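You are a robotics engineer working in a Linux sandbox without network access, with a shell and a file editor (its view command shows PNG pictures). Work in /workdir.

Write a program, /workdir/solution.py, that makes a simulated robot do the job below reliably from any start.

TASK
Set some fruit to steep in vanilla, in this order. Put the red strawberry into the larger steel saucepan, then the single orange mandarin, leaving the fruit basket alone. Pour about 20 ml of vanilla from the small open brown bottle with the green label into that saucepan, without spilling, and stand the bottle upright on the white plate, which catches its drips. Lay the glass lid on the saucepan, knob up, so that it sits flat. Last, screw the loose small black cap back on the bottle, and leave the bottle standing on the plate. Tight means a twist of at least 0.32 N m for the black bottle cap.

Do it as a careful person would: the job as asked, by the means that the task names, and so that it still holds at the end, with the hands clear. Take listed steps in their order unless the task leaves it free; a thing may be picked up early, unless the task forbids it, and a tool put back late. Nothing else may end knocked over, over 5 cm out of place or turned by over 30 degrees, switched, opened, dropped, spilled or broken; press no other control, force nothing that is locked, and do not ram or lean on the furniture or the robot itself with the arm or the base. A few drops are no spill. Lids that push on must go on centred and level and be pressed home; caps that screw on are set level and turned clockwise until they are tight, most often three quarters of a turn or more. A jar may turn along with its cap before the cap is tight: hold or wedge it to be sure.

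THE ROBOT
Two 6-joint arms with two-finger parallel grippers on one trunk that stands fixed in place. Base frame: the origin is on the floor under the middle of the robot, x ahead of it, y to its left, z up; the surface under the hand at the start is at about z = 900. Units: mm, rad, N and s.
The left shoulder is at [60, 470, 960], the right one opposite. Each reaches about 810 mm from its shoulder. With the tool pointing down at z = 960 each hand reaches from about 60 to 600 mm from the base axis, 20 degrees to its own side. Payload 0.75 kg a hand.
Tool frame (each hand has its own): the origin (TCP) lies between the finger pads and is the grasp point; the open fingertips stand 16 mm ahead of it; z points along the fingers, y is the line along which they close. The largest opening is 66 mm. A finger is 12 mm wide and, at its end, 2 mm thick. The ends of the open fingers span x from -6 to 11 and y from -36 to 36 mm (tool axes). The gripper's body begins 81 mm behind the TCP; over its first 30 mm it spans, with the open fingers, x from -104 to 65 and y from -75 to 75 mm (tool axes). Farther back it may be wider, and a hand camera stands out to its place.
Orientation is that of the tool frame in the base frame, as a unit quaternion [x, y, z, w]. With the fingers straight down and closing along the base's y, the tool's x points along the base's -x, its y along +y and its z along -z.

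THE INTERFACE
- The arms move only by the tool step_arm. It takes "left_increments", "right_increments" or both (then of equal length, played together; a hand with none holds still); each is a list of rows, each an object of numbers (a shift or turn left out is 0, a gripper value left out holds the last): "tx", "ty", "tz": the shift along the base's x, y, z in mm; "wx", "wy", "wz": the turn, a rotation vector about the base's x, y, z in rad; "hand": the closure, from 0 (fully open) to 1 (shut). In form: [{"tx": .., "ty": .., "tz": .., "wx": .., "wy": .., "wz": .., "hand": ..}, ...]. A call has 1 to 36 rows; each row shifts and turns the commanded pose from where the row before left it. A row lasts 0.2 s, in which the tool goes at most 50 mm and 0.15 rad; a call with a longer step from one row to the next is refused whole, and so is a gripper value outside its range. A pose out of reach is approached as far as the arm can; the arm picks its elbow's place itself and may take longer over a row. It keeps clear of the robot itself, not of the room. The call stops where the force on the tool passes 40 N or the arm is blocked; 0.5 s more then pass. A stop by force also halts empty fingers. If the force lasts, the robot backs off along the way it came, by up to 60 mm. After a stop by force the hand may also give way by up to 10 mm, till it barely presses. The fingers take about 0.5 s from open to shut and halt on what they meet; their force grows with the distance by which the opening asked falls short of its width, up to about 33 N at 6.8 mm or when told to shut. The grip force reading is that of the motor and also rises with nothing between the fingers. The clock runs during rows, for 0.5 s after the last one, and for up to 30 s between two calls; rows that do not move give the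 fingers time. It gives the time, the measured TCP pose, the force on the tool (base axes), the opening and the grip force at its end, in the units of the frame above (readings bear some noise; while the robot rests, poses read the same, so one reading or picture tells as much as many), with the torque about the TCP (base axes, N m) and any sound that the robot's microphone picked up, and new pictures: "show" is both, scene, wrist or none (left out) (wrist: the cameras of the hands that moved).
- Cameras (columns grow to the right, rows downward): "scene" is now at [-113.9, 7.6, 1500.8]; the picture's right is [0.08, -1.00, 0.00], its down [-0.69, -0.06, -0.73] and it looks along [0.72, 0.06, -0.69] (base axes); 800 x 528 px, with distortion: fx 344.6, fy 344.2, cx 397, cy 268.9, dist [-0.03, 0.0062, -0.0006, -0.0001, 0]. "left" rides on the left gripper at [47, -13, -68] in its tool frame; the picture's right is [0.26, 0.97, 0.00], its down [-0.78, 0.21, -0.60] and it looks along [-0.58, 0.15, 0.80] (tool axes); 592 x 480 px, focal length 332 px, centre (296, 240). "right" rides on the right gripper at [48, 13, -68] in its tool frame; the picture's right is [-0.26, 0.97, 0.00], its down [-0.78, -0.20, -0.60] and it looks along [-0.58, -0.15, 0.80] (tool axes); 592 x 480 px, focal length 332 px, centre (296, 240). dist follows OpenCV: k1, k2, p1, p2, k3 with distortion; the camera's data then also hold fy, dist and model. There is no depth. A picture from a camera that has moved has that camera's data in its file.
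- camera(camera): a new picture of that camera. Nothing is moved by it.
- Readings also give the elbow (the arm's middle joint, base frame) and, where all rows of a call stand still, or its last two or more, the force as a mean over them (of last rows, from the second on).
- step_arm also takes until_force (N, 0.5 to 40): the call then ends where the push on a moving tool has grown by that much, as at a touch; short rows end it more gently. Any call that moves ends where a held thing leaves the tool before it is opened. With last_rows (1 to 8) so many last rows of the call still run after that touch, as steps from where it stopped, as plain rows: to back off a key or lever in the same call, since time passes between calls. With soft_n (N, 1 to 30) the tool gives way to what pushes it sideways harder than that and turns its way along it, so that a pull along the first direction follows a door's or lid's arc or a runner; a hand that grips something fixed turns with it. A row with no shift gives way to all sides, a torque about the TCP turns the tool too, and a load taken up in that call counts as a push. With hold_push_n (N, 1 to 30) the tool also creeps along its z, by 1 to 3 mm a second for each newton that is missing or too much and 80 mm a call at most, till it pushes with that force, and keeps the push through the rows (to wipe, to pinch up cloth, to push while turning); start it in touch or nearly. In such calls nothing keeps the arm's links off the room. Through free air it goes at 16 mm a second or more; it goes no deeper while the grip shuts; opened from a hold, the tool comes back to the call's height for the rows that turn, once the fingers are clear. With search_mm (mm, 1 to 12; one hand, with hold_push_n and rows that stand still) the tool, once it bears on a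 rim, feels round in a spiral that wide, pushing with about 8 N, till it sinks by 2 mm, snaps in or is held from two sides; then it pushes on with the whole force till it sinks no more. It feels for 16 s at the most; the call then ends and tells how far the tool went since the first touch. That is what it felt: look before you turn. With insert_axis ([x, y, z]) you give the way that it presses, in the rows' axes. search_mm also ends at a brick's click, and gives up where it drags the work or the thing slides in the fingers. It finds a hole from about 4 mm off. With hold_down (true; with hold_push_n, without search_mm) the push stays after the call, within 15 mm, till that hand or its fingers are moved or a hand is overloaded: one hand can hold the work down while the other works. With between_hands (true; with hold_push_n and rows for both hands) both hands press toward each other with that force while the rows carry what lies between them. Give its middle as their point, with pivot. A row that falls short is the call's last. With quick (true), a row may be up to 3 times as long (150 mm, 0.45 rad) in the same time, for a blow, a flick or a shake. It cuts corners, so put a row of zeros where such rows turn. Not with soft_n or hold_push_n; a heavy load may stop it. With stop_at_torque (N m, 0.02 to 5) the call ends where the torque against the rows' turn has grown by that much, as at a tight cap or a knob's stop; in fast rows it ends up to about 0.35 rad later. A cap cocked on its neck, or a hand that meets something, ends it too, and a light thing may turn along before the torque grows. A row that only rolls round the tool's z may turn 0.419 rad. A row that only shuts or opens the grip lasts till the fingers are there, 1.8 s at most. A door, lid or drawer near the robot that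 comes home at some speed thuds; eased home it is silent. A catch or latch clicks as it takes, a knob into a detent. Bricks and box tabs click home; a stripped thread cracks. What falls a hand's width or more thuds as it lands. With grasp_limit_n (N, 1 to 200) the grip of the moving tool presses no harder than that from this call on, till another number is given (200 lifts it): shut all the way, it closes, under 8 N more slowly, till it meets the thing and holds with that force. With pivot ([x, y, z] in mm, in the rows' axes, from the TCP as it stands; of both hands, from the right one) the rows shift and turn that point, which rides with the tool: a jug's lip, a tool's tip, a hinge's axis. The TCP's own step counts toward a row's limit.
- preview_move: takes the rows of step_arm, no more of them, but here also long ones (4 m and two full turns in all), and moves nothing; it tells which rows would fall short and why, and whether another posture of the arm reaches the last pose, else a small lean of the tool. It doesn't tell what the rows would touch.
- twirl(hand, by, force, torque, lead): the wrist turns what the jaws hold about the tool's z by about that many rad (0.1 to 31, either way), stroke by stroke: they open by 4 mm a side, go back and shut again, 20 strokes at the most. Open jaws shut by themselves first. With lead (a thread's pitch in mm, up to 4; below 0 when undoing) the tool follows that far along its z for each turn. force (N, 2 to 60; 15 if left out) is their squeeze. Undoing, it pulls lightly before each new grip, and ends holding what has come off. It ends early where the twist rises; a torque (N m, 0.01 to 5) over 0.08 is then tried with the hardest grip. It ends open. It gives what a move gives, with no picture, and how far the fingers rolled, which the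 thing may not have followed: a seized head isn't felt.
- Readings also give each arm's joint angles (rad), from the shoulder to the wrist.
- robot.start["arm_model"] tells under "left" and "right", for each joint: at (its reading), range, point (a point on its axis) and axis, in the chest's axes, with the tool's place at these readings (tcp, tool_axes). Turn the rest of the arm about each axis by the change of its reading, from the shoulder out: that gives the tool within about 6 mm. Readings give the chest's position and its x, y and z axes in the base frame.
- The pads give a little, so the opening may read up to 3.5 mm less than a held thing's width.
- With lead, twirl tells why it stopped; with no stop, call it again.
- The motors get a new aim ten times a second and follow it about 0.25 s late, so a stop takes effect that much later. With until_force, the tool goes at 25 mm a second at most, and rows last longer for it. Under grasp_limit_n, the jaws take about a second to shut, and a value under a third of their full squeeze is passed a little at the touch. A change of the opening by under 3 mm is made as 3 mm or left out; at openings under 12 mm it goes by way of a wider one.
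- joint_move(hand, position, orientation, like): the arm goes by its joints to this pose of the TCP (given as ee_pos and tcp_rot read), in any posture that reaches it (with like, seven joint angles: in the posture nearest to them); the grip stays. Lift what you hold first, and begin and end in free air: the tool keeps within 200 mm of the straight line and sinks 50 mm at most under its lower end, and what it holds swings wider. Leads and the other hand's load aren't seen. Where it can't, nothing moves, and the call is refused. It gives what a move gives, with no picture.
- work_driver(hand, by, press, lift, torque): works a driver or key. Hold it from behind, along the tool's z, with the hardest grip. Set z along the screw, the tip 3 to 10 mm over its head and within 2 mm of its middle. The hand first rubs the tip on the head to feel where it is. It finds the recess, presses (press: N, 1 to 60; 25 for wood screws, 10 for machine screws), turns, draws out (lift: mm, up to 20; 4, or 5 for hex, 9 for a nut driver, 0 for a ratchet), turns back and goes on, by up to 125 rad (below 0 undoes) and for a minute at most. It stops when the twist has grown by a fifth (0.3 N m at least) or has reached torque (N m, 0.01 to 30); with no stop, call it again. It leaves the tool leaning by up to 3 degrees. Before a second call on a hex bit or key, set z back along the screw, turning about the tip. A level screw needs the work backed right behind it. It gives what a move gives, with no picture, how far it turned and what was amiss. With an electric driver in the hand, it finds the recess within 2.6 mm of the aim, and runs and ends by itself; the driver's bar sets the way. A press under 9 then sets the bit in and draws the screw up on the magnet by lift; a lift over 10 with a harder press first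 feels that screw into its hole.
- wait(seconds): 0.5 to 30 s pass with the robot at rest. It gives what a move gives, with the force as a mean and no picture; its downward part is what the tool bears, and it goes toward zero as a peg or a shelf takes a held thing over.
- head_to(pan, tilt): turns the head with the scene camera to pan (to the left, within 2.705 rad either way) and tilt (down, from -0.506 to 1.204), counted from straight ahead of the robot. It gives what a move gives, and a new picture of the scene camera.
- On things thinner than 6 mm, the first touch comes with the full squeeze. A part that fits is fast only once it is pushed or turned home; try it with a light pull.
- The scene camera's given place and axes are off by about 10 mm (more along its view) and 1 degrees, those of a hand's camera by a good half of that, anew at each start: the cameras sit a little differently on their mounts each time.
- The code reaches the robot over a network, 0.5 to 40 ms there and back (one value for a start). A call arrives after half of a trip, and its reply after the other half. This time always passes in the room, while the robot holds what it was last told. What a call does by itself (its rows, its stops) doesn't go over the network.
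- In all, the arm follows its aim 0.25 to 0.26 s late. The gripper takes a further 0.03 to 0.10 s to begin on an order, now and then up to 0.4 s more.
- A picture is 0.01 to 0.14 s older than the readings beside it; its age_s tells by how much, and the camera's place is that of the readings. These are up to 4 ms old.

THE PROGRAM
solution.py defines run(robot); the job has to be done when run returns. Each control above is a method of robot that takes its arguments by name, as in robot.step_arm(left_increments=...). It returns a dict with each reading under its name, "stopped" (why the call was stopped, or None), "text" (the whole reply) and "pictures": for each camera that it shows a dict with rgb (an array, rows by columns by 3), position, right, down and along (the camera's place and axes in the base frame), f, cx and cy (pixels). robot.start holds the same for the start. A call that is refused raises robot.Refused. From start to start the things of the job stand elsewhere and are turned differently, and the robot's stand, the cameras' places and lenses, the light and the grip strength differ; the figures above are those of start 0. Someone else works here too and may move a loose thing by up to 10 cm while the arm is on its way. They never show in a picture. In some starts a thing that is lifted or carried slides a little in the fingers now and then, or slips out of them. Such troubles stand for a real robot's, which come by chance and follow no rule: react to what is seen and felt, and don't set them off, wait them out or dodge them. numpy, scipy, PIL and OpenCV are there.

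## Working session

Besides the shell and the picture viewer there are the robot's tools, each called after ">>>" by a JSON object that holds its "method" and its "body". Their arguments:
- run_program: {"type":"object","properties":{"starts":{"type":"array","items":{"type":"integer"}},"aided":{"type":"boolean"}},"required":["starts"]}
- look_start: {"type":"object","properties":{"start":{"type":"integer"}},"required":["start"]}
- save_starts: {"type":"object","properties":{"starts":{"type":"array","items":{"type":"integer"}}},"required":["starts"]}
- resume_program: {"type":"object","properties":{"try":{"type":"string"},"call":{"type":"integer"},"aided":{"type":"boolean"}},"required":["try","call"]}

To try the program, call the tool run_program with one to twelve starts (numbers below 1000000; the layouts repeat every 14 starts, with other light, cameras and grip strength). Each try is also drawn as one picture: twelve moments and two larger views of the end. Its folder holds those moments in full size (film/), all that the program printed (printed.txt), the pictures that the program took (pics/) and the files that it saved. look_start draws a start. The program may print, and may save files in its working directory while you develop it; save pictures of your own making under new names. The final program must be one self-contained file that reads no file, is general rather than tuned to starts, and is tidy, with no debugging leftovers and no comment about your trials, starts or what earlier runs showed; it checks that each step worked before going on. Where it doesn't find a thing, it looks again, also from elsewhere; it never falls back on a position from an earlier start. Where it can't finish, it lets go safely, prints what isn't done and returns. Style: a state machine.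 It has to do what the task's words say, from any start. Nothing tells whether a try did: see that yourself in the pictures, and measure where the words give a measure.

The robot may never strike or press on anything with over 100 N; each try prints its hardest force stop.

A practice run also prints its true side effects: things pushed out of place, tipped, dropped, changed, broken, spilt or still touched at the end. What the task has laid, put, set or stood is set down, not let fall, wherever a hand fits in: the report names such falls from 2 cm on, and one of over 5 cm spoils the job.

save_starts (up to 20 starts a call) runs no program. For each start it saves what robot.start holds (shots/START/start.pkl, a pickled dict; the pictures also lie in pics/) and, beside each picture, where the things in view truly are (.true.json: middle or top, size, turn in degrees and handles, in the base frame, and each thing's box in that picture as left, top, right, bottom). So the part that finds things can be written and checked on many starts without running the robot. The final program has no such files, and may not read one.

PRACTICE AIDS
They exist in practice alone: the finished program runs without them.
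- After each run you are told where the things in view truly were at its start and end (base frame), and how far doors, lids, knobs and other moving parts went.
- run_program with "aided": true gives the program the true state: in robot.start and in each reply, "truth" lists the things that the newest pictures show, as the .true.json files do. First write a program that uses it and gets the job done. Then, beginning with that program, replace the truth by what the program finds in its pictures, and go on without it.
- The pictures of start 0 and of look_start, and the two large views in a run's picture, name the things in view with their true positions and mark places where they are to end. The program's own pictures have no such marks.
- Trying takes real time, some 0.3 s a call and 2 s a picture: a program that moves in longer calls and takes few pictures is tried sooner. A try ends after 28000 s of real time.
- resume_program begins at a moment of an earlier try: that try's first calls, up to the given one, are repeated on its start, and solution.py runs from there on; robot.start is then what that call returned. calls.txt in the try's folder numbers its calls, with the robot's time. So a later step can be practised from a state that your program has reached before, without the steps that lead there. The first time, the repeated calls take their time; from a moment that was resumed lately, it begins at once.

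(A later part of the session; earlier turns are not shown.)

>>> {"method": "run_program", "body": {"starts": [66,67,68,69,71,72,73,76,77,79], "aided": true}}

```text
start 66: the program ran to its end; ended at 400 s after 306 calls; force stops 0; side effects: vanilla bottle tipped; spilled 53 ml or g; vanilla bottle is still touched; something was spilt; picture: runs/061_start66/film.png
truly, at the start (base frame, mm): strawberry middle [452.0, -222.0, 922.0], turned 25.0 degrees; saucepan middle [693.0, 30.0, 949.0], turned 0.0 degrees; mandarin middle [560.0, 188.0, 923.0], turned 16.0 degrees; vanilla extract bottle middle [529.0, -199.0, 962.0], turned 172.0 degrees; side plate middle [395.0, -10.0, 910.0], turned -90.0 degrees; saucepan lid middle [365.0, 228.0, 929.0], turned 87.0 degrees; silicone spatula middle [430.0, 500.0, 906.0], turned -90.0 degrees; black bottle cap middle [395.0, -62.0, 914.0], turned -90.0 degrees
truly, at the end (base frame, mm): strawberry middle [561.0, 100.0, 922.0], turned -150.0 degrees; saucepan middle [654.0, 41.0, 949.0], turned -5.0 degrees; mandarin middle [601.0, 13.0, 934.0], turned 150.0 degrees; vanilla extract bottle middle [426.0, -601.0, 1055.0], turned 169.0 degrees; side plate middle [395.0, -10.0, 910.0], turned -90.0 degrees; saucepan lid middle [365.0, 228.0, 929.0], turned 87.0 degrees; silicone spatula middle [430.0, 500.0, 906.0], turned -90.0 degrees; ramekin middle [650.0, -410.0, 923.0], turned -90.0 degrees; tea towel middle [520.0, -928.0, 903.0], its own corners [[345.0, -826.0, 901.0], [347.0, -831.0, 903.0], [354.0, -829.0, 904.0], [359.0, -829.0, 906.0]], 26% lying open; ramekin middle [780.0, -420.0, 923.0], turned -90.0 degrees; top baking drawer middle [495.0, 365.0, 756.0], slid to 0.0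 (shut 0.0, open 380.0); whisk middle [730.0, -290.0, 927.0], turned 3.0 degrees
truly, parts that move: hob power key slides from 0 (shut) to 2 (open) mm: -0 at the start, -0 to -0 on the way, -0 at the end; hob plus key slides from 0 (shut) to 2 (open) mm: -0 at the start, -0 to -0 on the way, -0 at the end; top baking drawer slides from 0 (shut) to 380 (open) mm: 0 at the start, 0 to 0 on the way, 0 at the end; dial turns from 0 (shut) to 355 (open) degrees: 0 at the start, 0 to 0 on the way, 0 at the end; second baking drawer slides from 0 (shut) to 380 (open) mm: 0 at the start, 0 to 0 on the way, 0 at the end; kitchen scale tare button slides from 0 (shut) to 2 (open) mm: -0 at the start, -0 to -0 on the way, -0 at the end
poured est 20.3 onset 84.2
dumped at [ 427.8 -550.1 1025.2] tilt 116 w 47
sim 400 s, real 1525 s

start 67: the program ran to its end; ended at 381 s after 292 calls; force stops 0; side effects: vanilla bottle tipped; spilled 45 ml or g; vanilla bottle is still touched; something was spilt; picture: runs/061_start67/film.png
truly, at the start (base frame, mm): strawberry middle [315.0, -209.0, 922.0], turned 55.0 degrees; saucepan middle [692.0, 95.0, 949.0], turned 3.0 degrees; mandarin middle [568.0, 267.0, 923.0], turned 99.0 degrees; vanilla extract bottle middle [443.0, -152.0, 962.0], turned 158.0 degrees; side plate middle [374.0, 5.0, 910.0], turned -178.0 degrees; saucepan lid middle [403.0, 299.0, 929.0], turned 174.0 degrees; black bottle cap middle [322.0, 4.0, 914.0], turned -179.0 degrees; ramekin middle [650.0, -360.0, 923.0], turned -90.0 degrees
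truly, at the end (base frame, mm): strawberry middle [563.0, 96.0, 920.0], turned -3.0 degrees; saucepan middle [677.0, 92.0, 949.0], turned -1.0 degrees; mandarin middle [593.0, 45.0, 928.0], turned 93.0 degrees; vanilla extract bottle middle [427.0, -605.0, 1054.0], turned 175.0 degrees; side plate middle [374.0, 5.0, 910.0], turned -179.0 degrees; saucepan lid middle [403.0, 299.0, 929.0], turned 174.0 degrees; silicone spatula middle [430.0, 550.0, 906.0], turned -90.0 degrees; tea towel middle [520.0, -878.0, 903.0], its own corners [[345.0, -776.0, 901.0], [348.0, -781.0, 903.0], [354.0, -779.0, 904.0], [359.0, -779.0, 906.0]], 26% lying open; ramekin middle [650.0, -360.0, 923.0], turned -90.0 degrees; hob power key middle [644.0, 555.0, 903.0], slid to -0.0 (shut 0.0, open 2.0); hob plus key middle [644.0, 592.0, 903.0], slid to -0.0 (shut 0.0, open 2.0); top baking drawer middle [495.0, 415.0, 756.0], slid to 0.0 (shut 0.0, open 380.0)
truly, parts that move: hob power key slides from 0 (shut) to 2 (open) mm: -0 at the start, -0 to -0 on the way, -0 at the end; hob plus key slides from 0 (shut) to 2 (open) mm: -0 at the start, -0 to -0 on the way, -0 at the end; top baking drawer slides from 0 (shut) to 380 (open) mm: 0 at the start, 0 to 0 on the way, 0 at the end; dial turns from 0 (shut) to 355 (open) degrees: 0 at the start, 0 to 0 on the way, 0 at the end; back right ring key slides from 0 (shut) to 2 (open) mm: -0 at the start, -0 to -0 on the way, -0 at the end
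poured est 23.4 onset 84.9
dumped at [ 432.3 -551.6 1020.6] tilt 118 w 47
sim 382 s, real 1472 s

start 68: the program ran to its end; ended at 445 s after 317 calls; force stops 0; side effects: vanilla bottle tipped; spilled 53 ml or g; vanilla bottle is still touched; something was spilt; picture: runs/061_start68/film.png
truly, at the start (base frame, mm): strawberry middle [413.0, -210.0, 922.0], turned -156.0 degrees; saucepan middle [693.0, 30.0, 949.0], turned 0.0 degrees; mandarin middle [551.0, 203.0, 923.0], turned 80.0 degrees; vanilla extract bottle middle [480.0, -210.0, 962.0], turned 73.0 degrees; side plate middle [371.0, -1.0, 910.0], turned 94.0 degrees; saucepan lid middle [376.0, 243.0, 929.0], turned -4.0 degrees; silicone spatula middle [430.0, 500.0, 906.0], turned -90.0 degrees; hob power key middle [644.0, 505.0, 903.0], slid to -0.0 (shut 0.0, open 2.0); ramekin middle [650.0, -410.0, 923.0], turned -90.0 degrees; hob plus key middle [644.0, 542.0, 903.0], slid to -0.0 (shut 0.0, open 2.0); hob minus key middle [644.0, 570.0, 903.0], slid to -0.0 (shut 0.0, open 2.0); back right ring key middle [644.0, 607.0, 903.0], slid to -0.0 (shut 0.0, open 2.0)
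truly, at the end (base frame, mm): strawberry middle [547.0, -2.0, 921.0], turned 125.0 degrees; saucepan middle [655.0, 41.0, 949.0], turned -5.0 degrees; mandarin middle [535.0, 55.0, 928.0], turned 57.0 degrees; vanilla extract bottle middle [434.0, -614.0, 1051.0], turned -122.0 degrees; side plate middle [371.0, -1.0, 910.0], turned 94.0 degrees; saucepan lid middle [376.0, 243.0, 929.0], turned -4.0 degrees; silicone spatula middle [430.0, 500.0, 906.0], turned -90.0 degrees; ramekin middle [650.0, -410.0, 923.0], turned -90.0 degrees; tea towel middle [520.0, -928.0, 903.0], its own corners [[345.0, -826.0, 901.0], [348.0, -831.0, 903.0], [354.0, -829.0, 904.0], [359.0, -829.0, 906.0]], 26% lying open; hob power key middle [644.0, 505.0, 903.0], slid to -0.0 (shut 0.0, open 2.0); hob plus key middle [644.0, 542.0, 903.0], slid to -0.0 (shut 0.0, open 2.0); hob minus key middle [644.0, 570.0, 903.0], slid to -0.0 (shut 0.0, open 2.0); ramekin middle [780.0, -420.0, 923.0], turned -90.0 degrees; back right ring key middle [644.0, 607.0, 903.0], slid to -0.0 (shut 0.0, open 2.0); top baking drawer middle [495.0, 365.0, 756.0], slid to 0.0 (shut 0.0, open 380.0); front right ring key middle [644.0, 633.0, 903.0], slid to -0.0 (shut 0.0, open 2.0)
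truly, parts that move: hob power key slides from 0 (shut) to 2 (open) mm: -0 at the start, -0 to -0 on the way, -0 at the end; hob plus key slides from 0 (shut) to 2 (open) mm: -0 at the start, -0 to -0 on the way, -0 at the end; hob minus key slides from 0 (shut) to 2 (open) mm: -0 at the start, -0 to -0 on the way, -0 at the end; back right ring key slides from 0 (shut) to 2 (open) mm: -0 at the start, -0 to -0 on the way, -0 at the end; top baking drawer slides from 0 (shut) to 380 (open) mm: 0 at the start, 0 to 0 on the way, 0 at the end; front right ring key slides from 0 (shut) to 2 (open) mm: -0 at the start, -0 to -0 on the way, -0 at the end; back left ring key slides from 0 (shut) to 2 (open) mm: -0 at the start, -0 to -0 on the way, -0 at the end; dial turns from 0 (shut) to 355 (open) degrees: 0 at the start, 0 to 0 on the way, 0 at the end
draw_pan: the pan is not where it was
draw_pan: the left arm was stopped: stopped in row 27 (left hand): the held thing left the tool; the commanded pose is now the measured one
poured est 22.2 onset 83.3
dumped at [ 424.1 -555.9 1022.9] tilt 117 w 47
sim 445 s, real 1368 s

start 69: the program ran to its end; ended at 391 s after 301 calls; force stops 0; side effects: vanilla bottle tipped; spilled 47 ml or g; vanilla bottle is still touched; something was spilt; picture: runs/061_start69/film.png
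truly, at the start (base frame, mm): strawberry middle [369.0, -250.0, 922.0], turned 127.0 degrees; saucepan middle [693.0, 80.0, 949.0], turned 0.0 degrees; mandarin middle [569.0, 277.0, 923.0], turned 92.0 degrees; vanilla extract bottle middle [414.0, -123.0, 962.0], turned 6.0 degrees; side plate middle [393.0, 65.0, 910.0], turned -175.0 degrees; saucepan lid middle [414.0, 305.0, 929.0], turned -179.0 degrees; black bottle cap middle [341.0, 60.0, 914.0], turned -175.0 degrees; ramekin middle [650.0, -360.0, 923.0], turned -90.0 degrees
truly, at the end (base frame, mm): strawberry middle [625.0, 49.0, 922.0], turned 35.0 degrees; saucepan middle [678.0, 89.0, 949.0], turned -2.0 degrees; mandarin middle [575.0, 74.0, 936.0], turned 134.0 degrees; vanilla extract bottle middle [418.0, 624.0, 1043.0], turned -1.0 degrees; side plate middle [393.0, 65.0, 910.0], turned -175.0 degrees; saucepan lid middle [414.0, 305.0, 929.0], turned -179.0 degrees; silicone spatula middle [429.0, 550.0, 906.0], turned -90.0 degrees; back right ring key middle [644.0, 657.0, 903.0], slid to -0.0 (shut 0.0, open 2.0); front right ring key middle [644.0, 683.0, 903.0], slid to -0.0 (shut 0.0, open 2.0); hob plus key middle [644.0, 592.0, 903.0], slid to -0.0 (shut 0.0, open 2.0); front left ring key middle [644.0, 735.0, 903.0], slid to -0.0 (shut 0.0, open 2.0); beater middle [656.0, 909.0, 1057.0], turned 19.0 degrees; steel mixing bowl middle [722.0, 804.0, 973.0], turned -90.0 degrees; top baking drawer middle [495.0, 415.0, 756.0], slid to 0.0 (shut 0.0, open 380.0); beater middle [690.0, 921.0, 1057.0], turned 19.0 degrees; mixer cord middle [780.0, 584.0, 909.0]
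truly, parts that move: hob plus key slides from 0 (shut) to 2 (open) mm: -0 at the start, -0 to -0 on the way, -0 at the end; top baking drawer slides from 0 (shut) to 380 (open) mm: 0 at the start, 0 to 0 on the way, 0 at the end; back right ring key slides from 0 (shut) to 2 (open) mm: -0 at the start, -0 to -0 on the way, -0 at the end; dial turns from 0 (shut) to 355 (open) degrees: 0 at the start, 0 to 0 on the way, 0 at the end; hob power key slides from 0 (shut) to 2 (open) mm: -0 at the start, -0 to -0 on the way, -0 at the end; front right ring key slides from 0 (shut) to 2 (open) mm: -0 at the start, -0 to -0 on the way, -0 at the end; second baking drawer slides from 0 (shut) to 380 (open) mm: 0 at the start, 0 to 0 on the way, 0 at the end; front left ring key slides from 0 (shut) to 2 (open) mm: -0 at the start, -0 to -0 on the way, -0 at the end
poured est 19.1 onset 85.3
dumped at [ 413.3  574.9 1016.8] tilt 116 w 47
sim 392 s, real 1643 s

start 71: the program ran to its end; ended at 361 s after 277 calls; force stops 0; side effects: vanilla bottle tipped; spilled 39 ml or g; vanilla bottle is still touched; something was spilt; strawberry does not stay where it was left; picture: runs/061_start71/film.png
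truly, at the start (base frame, mm): strawberry middle [339.0, -162.0, 922.0], turned 32.0 degrees; saucepan middle [714.0, 128.0, 949.0], turned -7.0 degrees; mandarin middle [580.0, 300.0, 923.0], turned -90.0 degrees; vanilla extract bottle middle [408.0, -121.0, 962.0], turned 107.0 degrees; side plate middle [373.0, 76.0, 910.0], turned 176.0 degrees; saucepan lid middle [399.0, 334.0, 929.0], turned 1.0 degrees; black bottle cap middle [321.0, 80.0, 914.0], turned 176.0 degrees
truly, at the end (base frame, mm): strawberry middle [653.0, 188.0, 921.0], turned 6.0 degrees; saucepan middle [714.0, 128.0, 949.0], turned -7.0 degrees; mandarin middle [592.0, 179.0, 935.0], turned -132.0 degrees; vanilla extract bottle middle [424.0, 596.0, 1044.0], turned -117.0 degrees; side plate middle [373.0, 76.0, 910.0], turned 176.0 degrees; saucepan lid middle [399.0, 334.0, 929.0], turned 1.0 degrees; silicone spatula middle [429.0, 600.0, 906.0], turned -90.0 degrees; top baking drawer middle [495.0, 465.0, 756.0], slid to 0.0 (shut 0.0, open 380.0); mixer cord middle [780.0, 634.0, 909.0]; steel mixing bowl middle [722.0, 854.0, 973.0], turned -90.0 degrees; measuring cup middle [704.0, 353.0, 928.0], turned -125.0 degrees; beater middle [656.0, 959.0, 1057.0], turned 19.0 degrees; ramekin middle [650.0, -310.0, 923.0], turned -90.0 degrees; beater middle [690.0, 971.0, 1057.0], turned 19.0 degrees
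truly, parts that move: top baking drawer slides from 0 (shut) to 380 (open) mm: 0 at the start, 0 to 0 on the way, 0 at the end; dial turns from 0 (shut) to 355 (open) degrees: 0 at the start, 0 to 0 on the way, 0 at the end; hob power key slides from 0 (shut) to 2 (open) mm: -0 at the start, -0 to -0 on the way, -0 at the end; second baking drawer slides from 0 (shut) to 380 (open) mm: 0 at the start, 0 to 0 on the way, 0 at the end
poured est 18.1 onset 87.9
dumped at [ 421.3  544.8 1021.5] tilt 117 w 47
sim 361 s, real 1333 s

start 72: the program ran to its end; ended at 310 s after 232 calls; force stops 0; side effects: vanilla bottle tipped; spilled 39 ml or g; vanilla bottle is still touched; something was spilt; picture: runs/061_start72/film.png
truly, at the start (base frame, mm): strawberry middle [374.0, 39.0, 922.0], turned -143.0 degrees; saucepan middle [693.0, 230.0, 949.0], turned 0.0 degrees; mandarin middle [556.0, 432.0, 923.0], turned -91.0 degrees; vanilla extract bottle middle [485.0, -83.0, 962.0], turned 14.0 degrees; side plate middle [395.0, 190.0, 910.0], turned -90.0 degrees; saucepan lid middle [420.0, 400.0, 929.0], turned -90.0 degrees; black bottle cap middle [395.0, 138.0, 914.0], turned -90.0 degrees; tea towel middle [520.0, -728.0, 903.0], its own corners [[345.0, -626.0, 901.0], [348.0, -631.0, 903.0], [354.0, -629.0, 904.0], [359.0, -629.0, 906.0]], 26% lying open
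truly, at the end (base frame, mm): saucepan middle [693.0, 230.0, 949.0], turned 0.0 degrees; mandarin middle [635.0, 212.0, 928.0], turned 0.0 degrees; vanilla extract bottle middle [420.0, 630.0, 1042.0], turned 1.0 degrees; side plate middle [395.0, 190.0, 910.0], turned -90.0 degrees; saucepan lid middle [420.0, 400.0, 929.0], turned -90.0 degrees; silicone spatula middle [430.0, 700.0, 906.0], turned -90.0 degrees; top baking drawer middle [495.0, 565.0, 756.0], slid to 0.0 (shut 0.0, open 380.0); measuring cup middle [704.0, 453.0, 928.0], turned -125.0 degrees; mixer cord middle [780.0, 734.0, 909.0]; tea towel middle [520.0, -728.0, 903.0], its own corners [[345.0, -626.0, 901.0], [348.0, -631.0, 903.0], [354.0, -629.0, 904.0], [359.0, -629.0, 906.0]], 26% lying open; steel mixing bowl middle [722.0, 954.0, 973.0], turned -90.0 degrees
truly, parts that move: top baking drawer slides from 0 (shut) to 380 (open) mm: 0 at the start, 0 to 0 on the way, 0 at the end; dial turns from 0 (shut) to 355 (open) degrees: 0 at the start, 0 to 0 on the way, 0 at the end; hob plus key slides from 0 (shut) to 2 (open) mm: -0 at the start, -0 to -0 on the way, -0 at the end; hob minus key slides from 0 (shut) to 2 (open) mm: -0 at the start, -0 to -0 on the way, -0 at the end; back right ring key slides from 0 (shut) to 2 (open) mm: -0 at the start, -0 to -0 on the way, -0 at the end; second baking drawer slides from 0 (shut) to 380 (open) mm: 0 at the start, 0 to 0 on the way, 0 at the end
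poured est 21.1 onset 88.1
dumped at [ 423.8  574.  1017.8] tilt 117 w 47
sim 310 s, real 1437 s

start 73: the program ran to its end; ended at 527 s after 358 calls; force stops 16, the hardest at 40 N; side effects: vanilla bottle tipped; spilled 36 ml or g; vanilla bottle is still touched; something was spilt; strawberry does not stay where it was left; mandarin does not stay where it was left; picture: runs/061_start73/film.png
truly, at the start (base frame, mm): strawberry middle [320.0, -243.0, 922.0], turned -131.0 degrees; saucepan middle [693.0, 30.0, 949.0], turned 0.0 degrees; mandarin middle [566.0, 181.0, 923.0], turned 89.0 degrees; vanilla extract bottle middle [500.0, -159.0, 962.0], turned 170.0 degrees; side plate middle [395.0, -10.0, 910.0], turned -90.0 degrees; saucepan lid middle [371.0, 237.0, 929.0], turned 81.0 degrees; silicone spatula middle [430.0, 500.0, 906.0], turned -90.0 degrees; black bottle cap middle [395.0, -62.0, 914.0], turned -90.0 degrees
truly, at the end (base frame, mm): strawberry middle [621.0, 69.0, 925.0], turned 167.0 degrees; saucepan middle [660.0, 34.0, 949.0], turned -4.0 degrees; mandarin middle [601.0, -1.0, 942.0], turned 178.0 degrees; vanilla extract bottle middle [433.0, -605.0, 1057.0], turned 177.0 degrees; side plate middle [395.0, -10.0, 910.0], turned -90.0 degrees; saucepan lid middle [371.0, 237.0, 929.0], turned 81.0 degrees; silicone spatula middle [430.0, 500.0, 906.0], turned -90.0 degrees; ramekin middle [650.0, -410.0, 923.0], turned -90.0 degrees; tea towel middle [520.0, -928.0, 903.0], its own corners [[345.0, -826.0, 901.0], [348.0, -831.0, 903.0], [354.0, -829.0, 904.0], [359.0, -829.0, 906.0]], 26% lying open; hob power key middle [644.0, 505.0, 903.0], slid to -0.0 (shut 0.0, open 2.0); hob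 plus key middle [644.0, 542.0, 903.0], slid to -0.0 (shut 0.0, open 2.0); hob minus key middle [644.0, 570.0, 903.0], slid to -0.0 (shut 0.0, open 2.0); ramekin middle [780.0, -420.0, 923.0], turned -90.0 degrees; back right ring key middle [644.0, 607.0, 903.0], slid to -0.0 (shut 0.0, open 2.0); top baking drawer middle [495.0, 365.0, 756.0], slid to 0.0 (shut 0.0, open 380.0); front right ring key middle [644.0, 633.0, 903.0], slid to -0.0 (shut 0.0, open 2.0)
truly, parts that move: hob power key slides from 0 (shut) to 2 (open) mm: -0 at the start, -0 to -0 on the way, -0 at the end; hob plus key slides from 0 (shut) to 2 (open) mm: -0 at the start, -0 to -0 on the way, -0 at the end; hob minus key slides from 0 (shut) to 2 (open) mm: -0 at the start, -0 to -0 on the way, -0 at the end; back right ring key slides from 0 (shut) to 2 (open) mm: -0 at the start, -0 to -0 on the way, -0 at the end; top baking drawer slides from 0 (shut) to 380 (open) mm: 0 at the start, 0 to 0 on the way, 0 at the end; front right ring key slides from 0 (shut) to 2 (open) mm: -0 at the start, -0 to -0 on the way, -0 at the end; dial turns from 0 (shut) to 355 (open) degrees: 0 at the start, 0 to 0 on the way, 0 at the end; back left ring key slides from 0 (shut) to 2 (open) mm: -0 at the start, -0 to -0 on the way, -0 at the end
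survey: not found: cap
survey: not found: cap
poured est 21.8 onset 87.0
dumped at [ 426.8 -551.9 1026.5] tilt 117 w 46
sim 528 s, real 1514 s

start 76: the program ran to its end; ended at 378 s after 273 calls; force stops 4, the hardest at 40 N; side effects: vanilla bottle tipped; spilled 47 ml or g; vanilla bottle is still touched; something was spilt; strawberry does not stay where it was left; picture: runs/061_start76/film.png
truly, at the start (base frame, mm): strawberry middle [356.0, -222.0, 922.0], turned -83.0 degrees; saucepan middle [693.0, 80.0, 949.0], turned 0.0 degrees; mandarin middle [555.0, 316.0, 923.0], turned -46.0 degrees; vanilla extract bottle middle [525.0, -216.0, 962.0], turned 75.0 degrees; side plate middle [360.0, 42.0, 910.0], turned 92.0 degrees; saucepan lid middle [387.0, 278.0, 929.0], turned -170.0 degrees; silicone spatula middle [430.0, 550.0, 906.0], turned -90.0 degrees; hob power key middle [644.0, 555.0, 903.0], slid to -0.0 (shut 0.0, open 2.0); ramekin middle [650.0, -360.0, 923.0], turned -90.0 degrees; hob plus key middle [644.0, 592.0, 903.0], slid to -0.0 (shut 0.0, open 2.0); top baking drawer middle [495.0, 415.0, 756.0], slid to 0.0 (shut 0.0, open 380.0); black bottle cap middle [358.0, 94.0, 914.0], turned 92.0 degrees
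truly, at the end (base frame, mm): strawberry middle [570.0, 71.0, 922.0], turned 12.0 degrees; saucepan middle [682.0, 83.0, 949.0], turned -2.0 degrees; mandarin middle [618.0, 40.0, 934.0], turned -111.0 degrees; vanilla extract bottle middle [438.0, -610.0, 1053.0], turned -148.0 degrees; side plate middle [360.0, 42.0, 910.0], turned 92.0 degrees; saucepan lid middle [387.0, 278.0, 929.0], turned -170.0 degrees; silicone spatula middle [430.0, 550.0, 906.0], turned -90.0 degrees; tea towel middle [520.0, -878.0, 903.0], its own corners [[345.0, -776.0, 901.0], [348.0, -781.0, 903.0], [354.0, -779.0, 904.0], [359.0, -779.0, 906.0]], 26% lying open; ramekin middle [650.0, -360.0, 923.0], turned -90.0 degrees; black bottle cap middle [358.0, 94.0, 914.0], turned 92.0 degrees; top baking drawer middle [495.0, 415.0, 756.0], slid to 0.0 (shut 0.0, open 380.0); measuring cup middle [704.0, 303.0, 928.0], turned -125.0 degrees
truly, parts that move: hob power key slides from 0 (shut) to 2 (open) mm: -0 at the start, -0 to -0 on the way, -0 at the end; hob plus key slides from 0 (shut) to 2 (open) mm: -0 at the start, -0 to -0 on the way, -0 at the end; top baking drawer slides from 0 (shut) to 380 (open) mm: 0 at the start, 0 to 0 on the way, 0 at the end; dial turns from 0 (shut) to 355 (open) degrees: 0 at the start, 0 to 0 on the way, 0 at the end; back right ring key slides from 0 (shut) to 2 (open) mm: -0 at the start, -0 to -0 on the way, -0 at the end; hob minus key slides from 0 (shut) to 2 (open) mm: -0 at the start, -0 to -0 on the way, -0 at the end; second baking drawer slides from 0 (shut) to 380 (open) mm: 0 at the start, 0 to 0 on the way, 0 at the end; kitchen scale tare button slides from 0 (shut) to 2 (open) mm: -0 at the start, -0 to -0 on the way, -0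 at the end
poured est 19.5 onset 84.8
dumped at [ 430.5 -549.  1022.9] tilt 117 w 47
sim 378 s, real 1427 s

start 77: the program ran to its end; ended at 399 s after 313 calls; force stops 0; side effects: vanilla bottle tipped; spilled 36 ml or g; vanilla bottle is still touched; something was spilt; picture: runs/061_start77/film.png
truly, at the start (base frame, mm): strawberry middle [330.0, -232.0, 922.0], turned 114.0 degrees; saucepan middle [698.0, 15.0, 949.0], turned -1.0 degrees; mandarin middle [556.0, 245.0, 923.0], turned 94.0 degrees; vanilla extract bottle middle [470.0, -316.0, 962.0], turned 145.0 degrees; side plate middle [377.0, -18.0, 910.0], turned 177.0 degrees; saucepan lid middle [400.0, 228.0, 929.0], turned -4.0 degrees; silicone spatula middle [430.0, 500.0, 906.0], turned -90.0 degrees; black bottle cap middle [325.0, -15.0, 914.0], turned 177.0 degrees
truly, at the end (base frame, mm): strawberry middle [579.0, -29.0, 921.0], turned 130.0 degrees; saucepan middle [657.0, 24.0, 949.0], turned -6.0 degrees; mandarin middle [593.0, 55.0, 934.0], turned 59.0 degrees; vanilla extract bottle middle [427.0, -606.0, 1059.0], turned 125.0 degrees; side plate middle [377.0, -18.0, 910.0], turned 177.0 degrees; saucepan lid middle [400.0, 228.0, 929.0], turned -4.0 degrees; silicone spatula middle [430.0, 500.0, 906.0], turned -90.0 degrees; ramekin middle [650.0, -410.0, 923.0], turned -90.0 degrees; tea towel middle [520.0, -928.0, 903.0], its own corners [[345.0, -826.0, 901.0], [348.0, -831.0, 903.0], [354.0, -829.0, 904.0], [359.0, -829.0, 906.0]], 26% lying open; hob power key middle [644.0, 505.0, 903.0], slid to -0.0 (shut 0.0, open 2.0); hob plus key middle [644.0, 542.0, 903.0], slid to -0.0 (shut 0.0, open 2.0); hob minus key middle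 [644.0, 570.0, 903.0], slid to -0.0 (shut 0.0, open 2.0); ramekin middle [780.0, -420.0, 923.0], turned -90.0 degrees; back right ring key middle [644.0, 607.0, 903.0], slid to -0.0 (shut 0.0, open 2.0); top baking drawer middle [495.0, 365.0, 756.0], slid to 0.0 (shut 0.0, open 380.0); whisk middle [730.0, -290.0, 927.0], turned 3.0 degrees
truly, parts that move: hob power key slides from 0 (shut) to 2 (open) mm: -0 at the start, -0 to -0 on the way, -0 at the end; hob plus key slides from 0 (shut) to 2 (open) mm: -0 at the start, -0 to -0 on the way, -0 at the end; hob minus key slides from 0 (shut) to 2 (open) mm: -0 at the start, -0 to -0 on the way, -0 at the end; back right ring key slides from 0 (shut) to 2 (open) mm: -0 at the start, -0 to -0 on the way, -0 at the end; top baking drawer slides from 0 (shut) to 380 (open) mm: 0 at the start, 0 to 0 on the way, 0 at the end; front right ring key slides from 0 (shut) to 2 (open) mm: -0 at the start, -0 to -0 on the way, -0 at the end; back left ring key slides from 0 (shut) to 2 (open) mm: -0 at the start, -0 to -0 on the way, -0 at the end; dial turns from 0 (shut) to 355 (open) degrees: 0 at the start, 0 to 0 on the way, 0 at the end
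poured est 21.6 onset 88.0
dumped at [ 424.5 -545.9 1020. ] tilt 116 w 44
sim 399 s, real 1633 s

start 79: the program ran to its end; ended at 377 s after 271 calls; force stops 3, the hardest at 40 N; side effects: vanilla bottle tipped; spilled 54 ml or g; vanilla bottle is still touched; something was spilt; picture: runs/061_start79/film.png
truly, at the start (base frame, mm): strawberry middle [294.0, -306.0, 922.0], turned -5.0 degrees; saucepan middle [693.0, -20.0, 949.0], turned 0.0 degrees; mandarin middle [563.0, 222.0, 923.0], turned 162.0 degrees; vanilla extract bottle middle [545.0, -209.0, 962.0], turned -132.0 degrees; side plate middle [395.0, -60.0, 910.0], turned -90.0 degrees; saucepan lid middle [362.0, 186.0, 929.0], turned -171.0 degrees; black bottle cap middle [395.0, -112.0, 914.0], turned -90.0 degrees; silicone spatula middle [430.0, 450.0, 906.0], turned -90.0 degrees
truly, at the end (base frame, mm): strawberry middle [528.0, -67.0, 921.0], turned -48.0 degrees; saucepan middle [660.0, -38.0, 949.0], turned 6.0 degrees; mandarin middle [578.0, -17.0, 934.0], turned 108.0 degrees; vanilla extract bottle middle [413.0, -638.0, 1052.0], turned 75.0 degrees; side plate middle [395.0, -60.0, 910.0], turned -90.0 degrees; saucepan lid middle [362.0, 186.0, 929.0], turned -171.0 degrees; silicone spatula middle [430.0, 450.0, 906.0], turned -90.0 degrees; ramekin middle [650.0, -460.0, 923.0], turned -90.0 degrees; tea towel middle [520.0, -978.0, 903.0], its own corners [[345.0, -876.0, 901.0], [348.0, -881.0, 903.0], [354.0, -879.0, 904.0], [359.0, -879.0, 906.0]], 26% lying open; hob power key middle [644.0, 455.0, 903.0], slid to -0.0 (shut 0.0, open 2.0); hob plus key middle [644.0, 492.0, 903.0], slid to -0.0 (shut 0.0, open 2.0); hob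 minus key middle [644.0, 520.0, 903.0], slid to -0.0 (shut 0.0, open 2.0); back right ring key middle [644.0, 557.0, 903.0], slid to -0.0 (shut 0.0, open 2.0); front right ring key middle [644.0, 583.0, 903.0], slid to -0.0 (shut 0.0, open 2.0); ramekin middle [780.0, -470.0, 923.0], turned -90.0 degrees; back left ring key middle [644.0, 609.0, 903.0], slid to -0.0 (shut 0.0, open 2.0)
truly, parts that move: hob power key slides from 0 (shut) to 2 (open) mm: -0 at the start, -0 to -0 on the way, -0 at the end; hob plus key slides from 0 (shut) to 2 (open) mm: -0 at the start, -0 to -0 on the way, -0 at the end; hob minus key slides from 0 (shut) to 2 (open) mm: -0 at the start, -0 to -0 on the way, -0 at the end; back right ring key slides from 0 (shut) to 2 (open) mm: -0 at the start, -0 to -0 on the way, -0 at the end; front right ring key slides from 0 (shut) to 2 (open) mm: -0 at the start, -0 to -0 on the way, -0 at the end; back left ring key slides from 0 (shut) to 2 (open) mm: -0 at the start, -0 to -0 on the way, -0 at the end; front left ring key slides from 0 (shut) to 2 (open) mm: -0 at the start, -0 to -0 on the way, -0 at the end; top baking drawer slides from 0 (shut) to 380 (open) mm: 0 at the start, 0 to 0 on the way, 0 at the end
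poured est 21.0 onset 83.6
dumped at [ 424.9 -584.  1021.9] tilt 117 w 47
sim 377 s, real 1639 s
```

```bash
cd /workdir/dev; for s in 66 67 68 69 71 72 73 76 77 79; do echo "== $s $(grep -E level ../runs/061_start$s/log.txt | awk '{printf "| d%.1f s%.2f e%.0f ", $4-$5, $6, $7}')"; done; head -60 ../runs/061_start73/log.txt | cut -c1-170; grep -c "not found" ../runs/059_start73/log.txt
```

```text
== 66 | d2.0 s0.20 e13 | d2.4 s0.36 e17 | d3.0 s0.36 e17 | d3.0 s0.27 e15 | d3.4 s0.49 e20 
== 67 | d2.2 s0.10 e10 | d2.7 s0.09 e10 | d3.5 s0.26 e15 | d4.1 s0.65 e23 
== 68 | d2.1 s0.10 e10 | d2.7 s0.30 e16 | d2.9 s0.17 e13 | d3.6 s0.60 e22 
== 69 | d1.6 s0.00 e2 | d2.2 s0.23 e14 | d2.5 s0.13 e11 | d3.1 s0.44 e19 
== 71 | d1.7 s0.06 e7 | d2.2 s0.21 e13 | d2.9 s0.40 e18 
== 72 | d1.9 s0.20 e13 | d2.2 s0.60 e21 
== 73 | d2.1 s0.04 e6 | d2.8 s0.20 e13 | d3.5 s0.58 e22 
== 76 | d1.7 s0.03 e5 | d2.6 s0.16 e12 | d3.3 s0.46 e20 
== 77 | d1.7 s0.06 e7 | d2.8 s0.27 e15 | d3.4 s0.35 e17 | d3.4 s0.57 e22 
== 79 | d2.0 s0.33 e16 | d2.3 s0.41 e18 | d2.8 s0.56 e21 
[0 0] STATE calibrate rss 101 102
[16 20] STATE survey rss 195 113
[42 61]     fit pan [607.5  25.  900. ] [607.8  25.  900. ] 0.88 5.12
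[42 61]     fit pan [ 735. -455.  900.] [ 737.3 -455.6  900. ] 0.18 1.08
[42 61]     fit pan [332.5 412.5 900. ] [333.6 397.1 900. ] 0.16 1.25
[42 61]     fit pan [ 632.5 -442.5  900. ] [ 632.4 -444.   900. ] 0.16 1.08
[42 61]     fit pan [612.5 477.5 900. ] [607.  480.3 900. ] 0.17 0.73
[42 61]     fit lid [370. 230. 900.] [370.7 231.8 900. ] 0.69 4.92
[42 61]     fit lid [410.  -12.5 900. ] [408.7 -12.5 900. ] 0.07 5.07
[42 61]     fit lid [700.  482.5 900. ] [697.6 484.1 900. ] 0.27 0.87
[42 61]     fit lid [ 672.5 -455.   900. ] [ 667.6 -453.2  900. ] 0.18 1.49
[42 61]     fit lid [ 660. -375.  900.] [ 657.9 -378.2  900. ] 0.15 2.57
[42 61]     fit plate [392.5 -15.  900. ] [393.9 -14.1 900. ] 0.91 4.65
[42 61]     fit plate [695.  492.5 900. ] [694.6 492.9 900. ] 0.24 0.92
[42 61]     fit plate [355. 225. 900.] [357.1 226.7 900. ] 0.13 4.23
[42 61]     fit plate [ 670. -470.  900.] [ 663.5 -464.4  900. ] 0.16 1.30
[42 61]     fit plate [ 685. -385.  900.] [ 685.  -386.1  900. ] 0.17 2.12
[42 61]   sight plate [393.9 -14.1 900. ] truth ([395.0, -10.0, 910.0], 0) [0, 0]
[42 61]     fit pan [607.5  25.  900. ] [607.8  25.  900. ] 0.89 5.12
[42 61]     fit pan [ 735. -455.  900.] [ 737.4 -455.6  900. ] 0.18 1.08
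[42 61]     fit pan [332.5 412.5 900. ] [333.2 397.  900. ] 0.18 1.25
[42 61]     fit pan [ 632.5 -442.5  900. ] [ 632.5 -444.1  900. ] 0.16 1.08
[42 61]     fit pan [612.5 477.5 900. ] [606.5 480.3 900. ] 0.17 0.73
[42 61]   sight pan [607.8  25.  900. ] truth ([693.0, 30.0, 949.0], 0, 0.0) [0, 0]
[42 61]     fit lid [370. 230. 900.] [370.7 231.9 900. ] 0.69 4.92
[42 61]     fit lid [410.  -12.5 900. ] [408.7 -12.4 900. ] 0.07 5.07
[42 61]     fit lid [700.  482.5 900. ] [697.5 484.3 900. ] 0.29 0.88
[42 61]     fit lid [ 672.5 -455.   900. ] [ 667.6 -453.3  900. ] 0.19 1.49
[42 61]     fit lid [ 660. -375.  900.] [ 658.5 -377.9  900. ] 0.16 2.57
[42 61]   sight lid [370.7 231.9 900. ] truth ([371.0, 237.0, 929.0], 0) [0, 0]
[42 61]     fit strawberry [ 316.6 -247.5  900. ] [ 317.4 -247.3  900. ] 1.02 4.04
[42 61]     fit strawberry [420.6 413.2 900. ] [417.2 419.  900. ] 0.43 2.65
[42 61]     fit strawberry [424.4 431.4 900. ] [417.1 427.7 900. ] 0.46 2.60
[42 61]     fit strawberry [422.6 429.1 900. ] [417.1 427.5 900. ] 0.46 2.60
[42 61]   sight strawberry [ 317.4 -247.3  900. ] truth ([320.0, -243.0, 922.0], 0) [0, 0]
[42 61]     fit mandarin [251.2  61.1 900. ] [245.3  59.9 900. ] 0.26 1.94
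[42 61]     fit mandarin [ 276.7 -197.4  900. ] [ 284.  -193.8  900. ] -0.12 3.19
[42 61]     fit mandarin [573.7 167.8 900. ] [564.5 175.7 900. ] 0.90 5.75
[42 61]     fit mandarin [617.5  66.  900. ] [618.9  79.8 900. ] 0.25 7.58
[42 61]     fit mandarin [561.9 186.7 900. ] [564.5 175.7 900. ] 0.90 5.75
[42 61]   sight mandarin [564.5 175.7 900. ] truth ([566.0, 181.0, 923.0], 0) [0, 0]
[42 61]     fit bottle [ 491.  -178.5  900. ] [ 498.7 -164.   900. ] 0.66 5.53
[42 61]     fit bottle [ 485.7 -172.8  900. ] [ 497.7 -162.7  900. ] 0.68 5.62
[42 61]     fit bottle [ 483.5 -172.9  900. ] [ 497.8 -162.8  900. ] 0.70 5.59
[42 61]     fit bottle [ 494.5 -145.3  900. ] [ 501.5 -159.3  900. ] 0.40 5.69
[42 61]     fit bottle [ 516.2 -178.9  900. ] [ 501.3 -169.8  900. ] 0.40 5.36
[42 61]   sight bottle [ 497.8 -162.8  900. ] truth ([500.0, -159.0, 962.0], 0) [0, 0]
[42 61]     fit cap [394.  -65.7 906. ] [393.6 -65.8 906. ] 0.41 4.13
[42 61]     fit cap [247.4 -39.9 906. ] [248. -33. 906.] 0.35 0.93
[42 61]     fit cap [286.1 -47.9 906. ] [285.4 -49.6 906. ] 0.21 2.89
[42 61]     fit cap [242.6 -75.3 906. ] [239.  -77.4 906. ] 0.37 0.83
[42 61]     fit cap [ 651.8 -321.8  906. ] [ 647.3 -322.8  906. ] 0.21 2.66
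[42 61]     fit cap [ 610.1 -302.8  900. ] [ 610.2 -301.5  900. ] 0.36 4.84
[42 61]     fit cap [ 675.2 -298.3  900. ] [ 677.3 -297.1  900. ] 0.30 3.40
[42 61]     fit cap [438.7 374.1 900. ] [438.3 372.9 900. ] 0.20 3.13
[42 61]     fit cap [ 707.7 -208.2  900. ] [ 707.8 -209.2  900. ] 0.26 4.00
[42 61]     fit cap [ 655.9 -299.8  900. ] [ 656.4 -299.5  900. ] 0.37 3.02
[42 61]   sight cap None truth ([395.0, -62.0, 914.0], 0) [0, 0]
[42 61] TROUBLE survey not found: cap
[42 61] STATE recover rss 227 188
0
```

```bash
cd /workdir/dev; sed -n 1,135p parts/65_states.py
```

```text
# ----------------------------------------------------------------------------------------------
# The job as a state machine
# ----------------------------------------------------------------------------------------------

LOW_FALL = 20.0
MOST_PULLS = 5
ATTEMPTS, MOST_STEPS, MOST_WAITS = 5, 90, 250
POUR_RISE = 15.0        # how much higher the hand is while the bottle's foot swings over the rim
STROKE, MOST_STROKES = 1.2, 14
LEAST_TURN = 2.0        # a cap that binds sooner is cocked
BINDING_TWIST, COCKED_TWIST = 0.2, 0.3
# N m as read: the asked 0.32 and the wrist's own friction; and that with a margin, for fingers that hold it
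LEAST_TWIST, FIRM_TWIST = 0.44, 0.52
# The mouth's frame is turned so that the capping hand's bulk lies over the holding hand's wrist.
MOUTH = Pose(BOTTLE_HEIGHT * UP, rot_z(np.pi))
ROLL, PRESS = np.array([0, 0, 0, 0, 0, 1.0]), np.array([0, 0.005, 0, 0, 0, 0])
STEPS = {"poured": "pour the vanilla", "stood": "stand the bottle on the plate",
         "covered": "lay the lid on the saucepan", "tight": "screw the cap on", "left": "leave the bottle on the plate"}


class Job(Worker):
    """Each state does one step, checks it and names the next state."""

    def __init__(self, robot):
        super().__init__(robot)
        self.fruit = ["strawberry", "mandarin"]     # what has yet to go into the pan
        self.pan_home = None                        # where the pan stood at first
        self.pulls, self.pan_touched = 0, False
        self.planned_fall = 0.0
        self.onset = None                           # the bottle's tilt at which the vanilla began to run
        self.poured = 0.0                           # ml
        self.done = set()                           # of "calibrated", "seated", "calm" and the STEPS
        self.capper = None                          # the arm that has taken the cap
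        self.cap_seat = None                        # the cap's pose, while the fingers are round it on the neck
        self.turned, self.twist = 0.0, 0.0          # how far it has been turned there, and how hard of late
        self.misses = 0                             # how often in a row the fingers have missed it there
        self.side = 1                               # to which side the pouring hand is turned
        self.failures = {}

    def next_state(self):
        """The state that carries on from what is done and what the hands hold."""
        loads = self.loads()
        if not self.room.places:
            return "survey" if "calibrated" in self.done else "calibrate"
        if self.pan_touched or not loads and self.drawing():
            return "draw_pan"
        if self.fruit:
            return "lower_fruit" if self.fruit[0] in loads else "take_fruit"
        if "stood" not in self.done:
            return "take_bottle" if "bottle" not in loads else "stand_bottle" if "poured" in self.done else "pour"
        if "covered" not in self.done:
            return "lay_lid" if "lid" in loads else "take_lid"
        if "tight" in self.done:
            if "bottle" in loads:
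                return "leave_bottle"
            return "inspect" if "left" not in self.done else "done" if "calm" in self.done else "await_calm"
        if "cap" not in loads and "seated" not in self.done:
            return "take_cap"
        if "bottle" not in loads:
            return "hold_bottle"
        return "seat_cap" if "cap" in loads else "return_to_cap" if self.cap_seat is None else "tighten_cap"

    def calibrate(self):
        turn = (0.35, 0.55, 0.2, 0.7, 0.45)[self.failures.get("calibrate", 0)]
        for hand, arm in self.arms.items():
            arm.swing(polar_pose(hand, turn * INWARD[hand], 380, 1220, 1.25))
            pictures = []
            for opening in (MAX_OPENING, 46, 26):
                arm.grip(opening)
                pictures.append(arm.picture())
                pictures[-1].clear[:] = True
            arm.grip(MAX_OPENING)
            arm.mount = calibrate_mount(hand, pictures)
        self.done.add("calibrated")

    def survey(self):
        pictures = self.sweep(HANDS, Arm.picture, 1130 + 15 * self.failures.get("survey", 0))
        self.rig.map = CounterMap(pictures)
        pictures = [picture for picture in pictures if picture.located]
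        self.rig.map.rescale(pictures, true_scale(pictures))
        note("survey", pictures)
        missing = [name for name in KINDS if self.sight(name, pictures) is None]
        if missing:
            self.room.places.clear()
            raise Trouble("not found: " + ", ".join(missing))
        self.pan_home = self.room.places["pan"]
        self.align_head()

    # ---- the fruit

    def drawing(self):
        """How to draw the pan nearer, if that is worth doing for what is still to go into it or onto it."""
        if self.pulls >= MOST_PULLS or "covered" in self.done or self.room.in_pan(self.room.places["lid"]):
            return None
        astray = self.pulls and flat_distance(self.room.places["pan"], self.pan_home) > PAN_LEEWAY + 2.5
        return plan_drawing(self.room, self.pan_home, -np.inf if astray else 10 if self.fruit else 55)

    def draw_pan(self):
        """Draws the pan a little nearer by its rim; the state's next turn sees where it has got to."""
        self.seek("pan")
        self.pan_touched = False
        self.glance()
        drawing = self.drawing()
        if drawing is None:
            return
        hand, goal = drawing
        self.pulls += 1
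        stance = plan_rim_pinch(self.room, hand, goal)
        if stance is None:
            raise Trouble("the pan's rim is out of reach")
        self.pan_touched = True
        stance = self.pinch("pan", stance)
        self.arms[hand].line(stance.at(goal).down, 25)
        note("drew", self.arms[hand], stance.at(goal))
        self.let_go(self.arms[hand])

    def take_fruit(self):
        name, room = self.fruit[0], self.room
        if room.in_pan(self.seek(name)):
            return self.next_fruit()
        self.glance()
        if self.drawing():
            return
        falls = {}
        for hand in HANDS:
            descent = plan_descent(room, hand, name, GRIPS[name].hold(0).place(GRIPS[name].height * UP))
            if descent:
                falls[hand] = max(descent.fall, LOW_FALL)
        if not falls:
            raise Trouble("the pan is out of reach")
        hands = [hand for hand in falls if falls[hand] < min(falls.values()) + 4]
        grasps = list(filter(None, (plan_grasp(room, hand, name) for hand in hands)))
        if not grasps:
```

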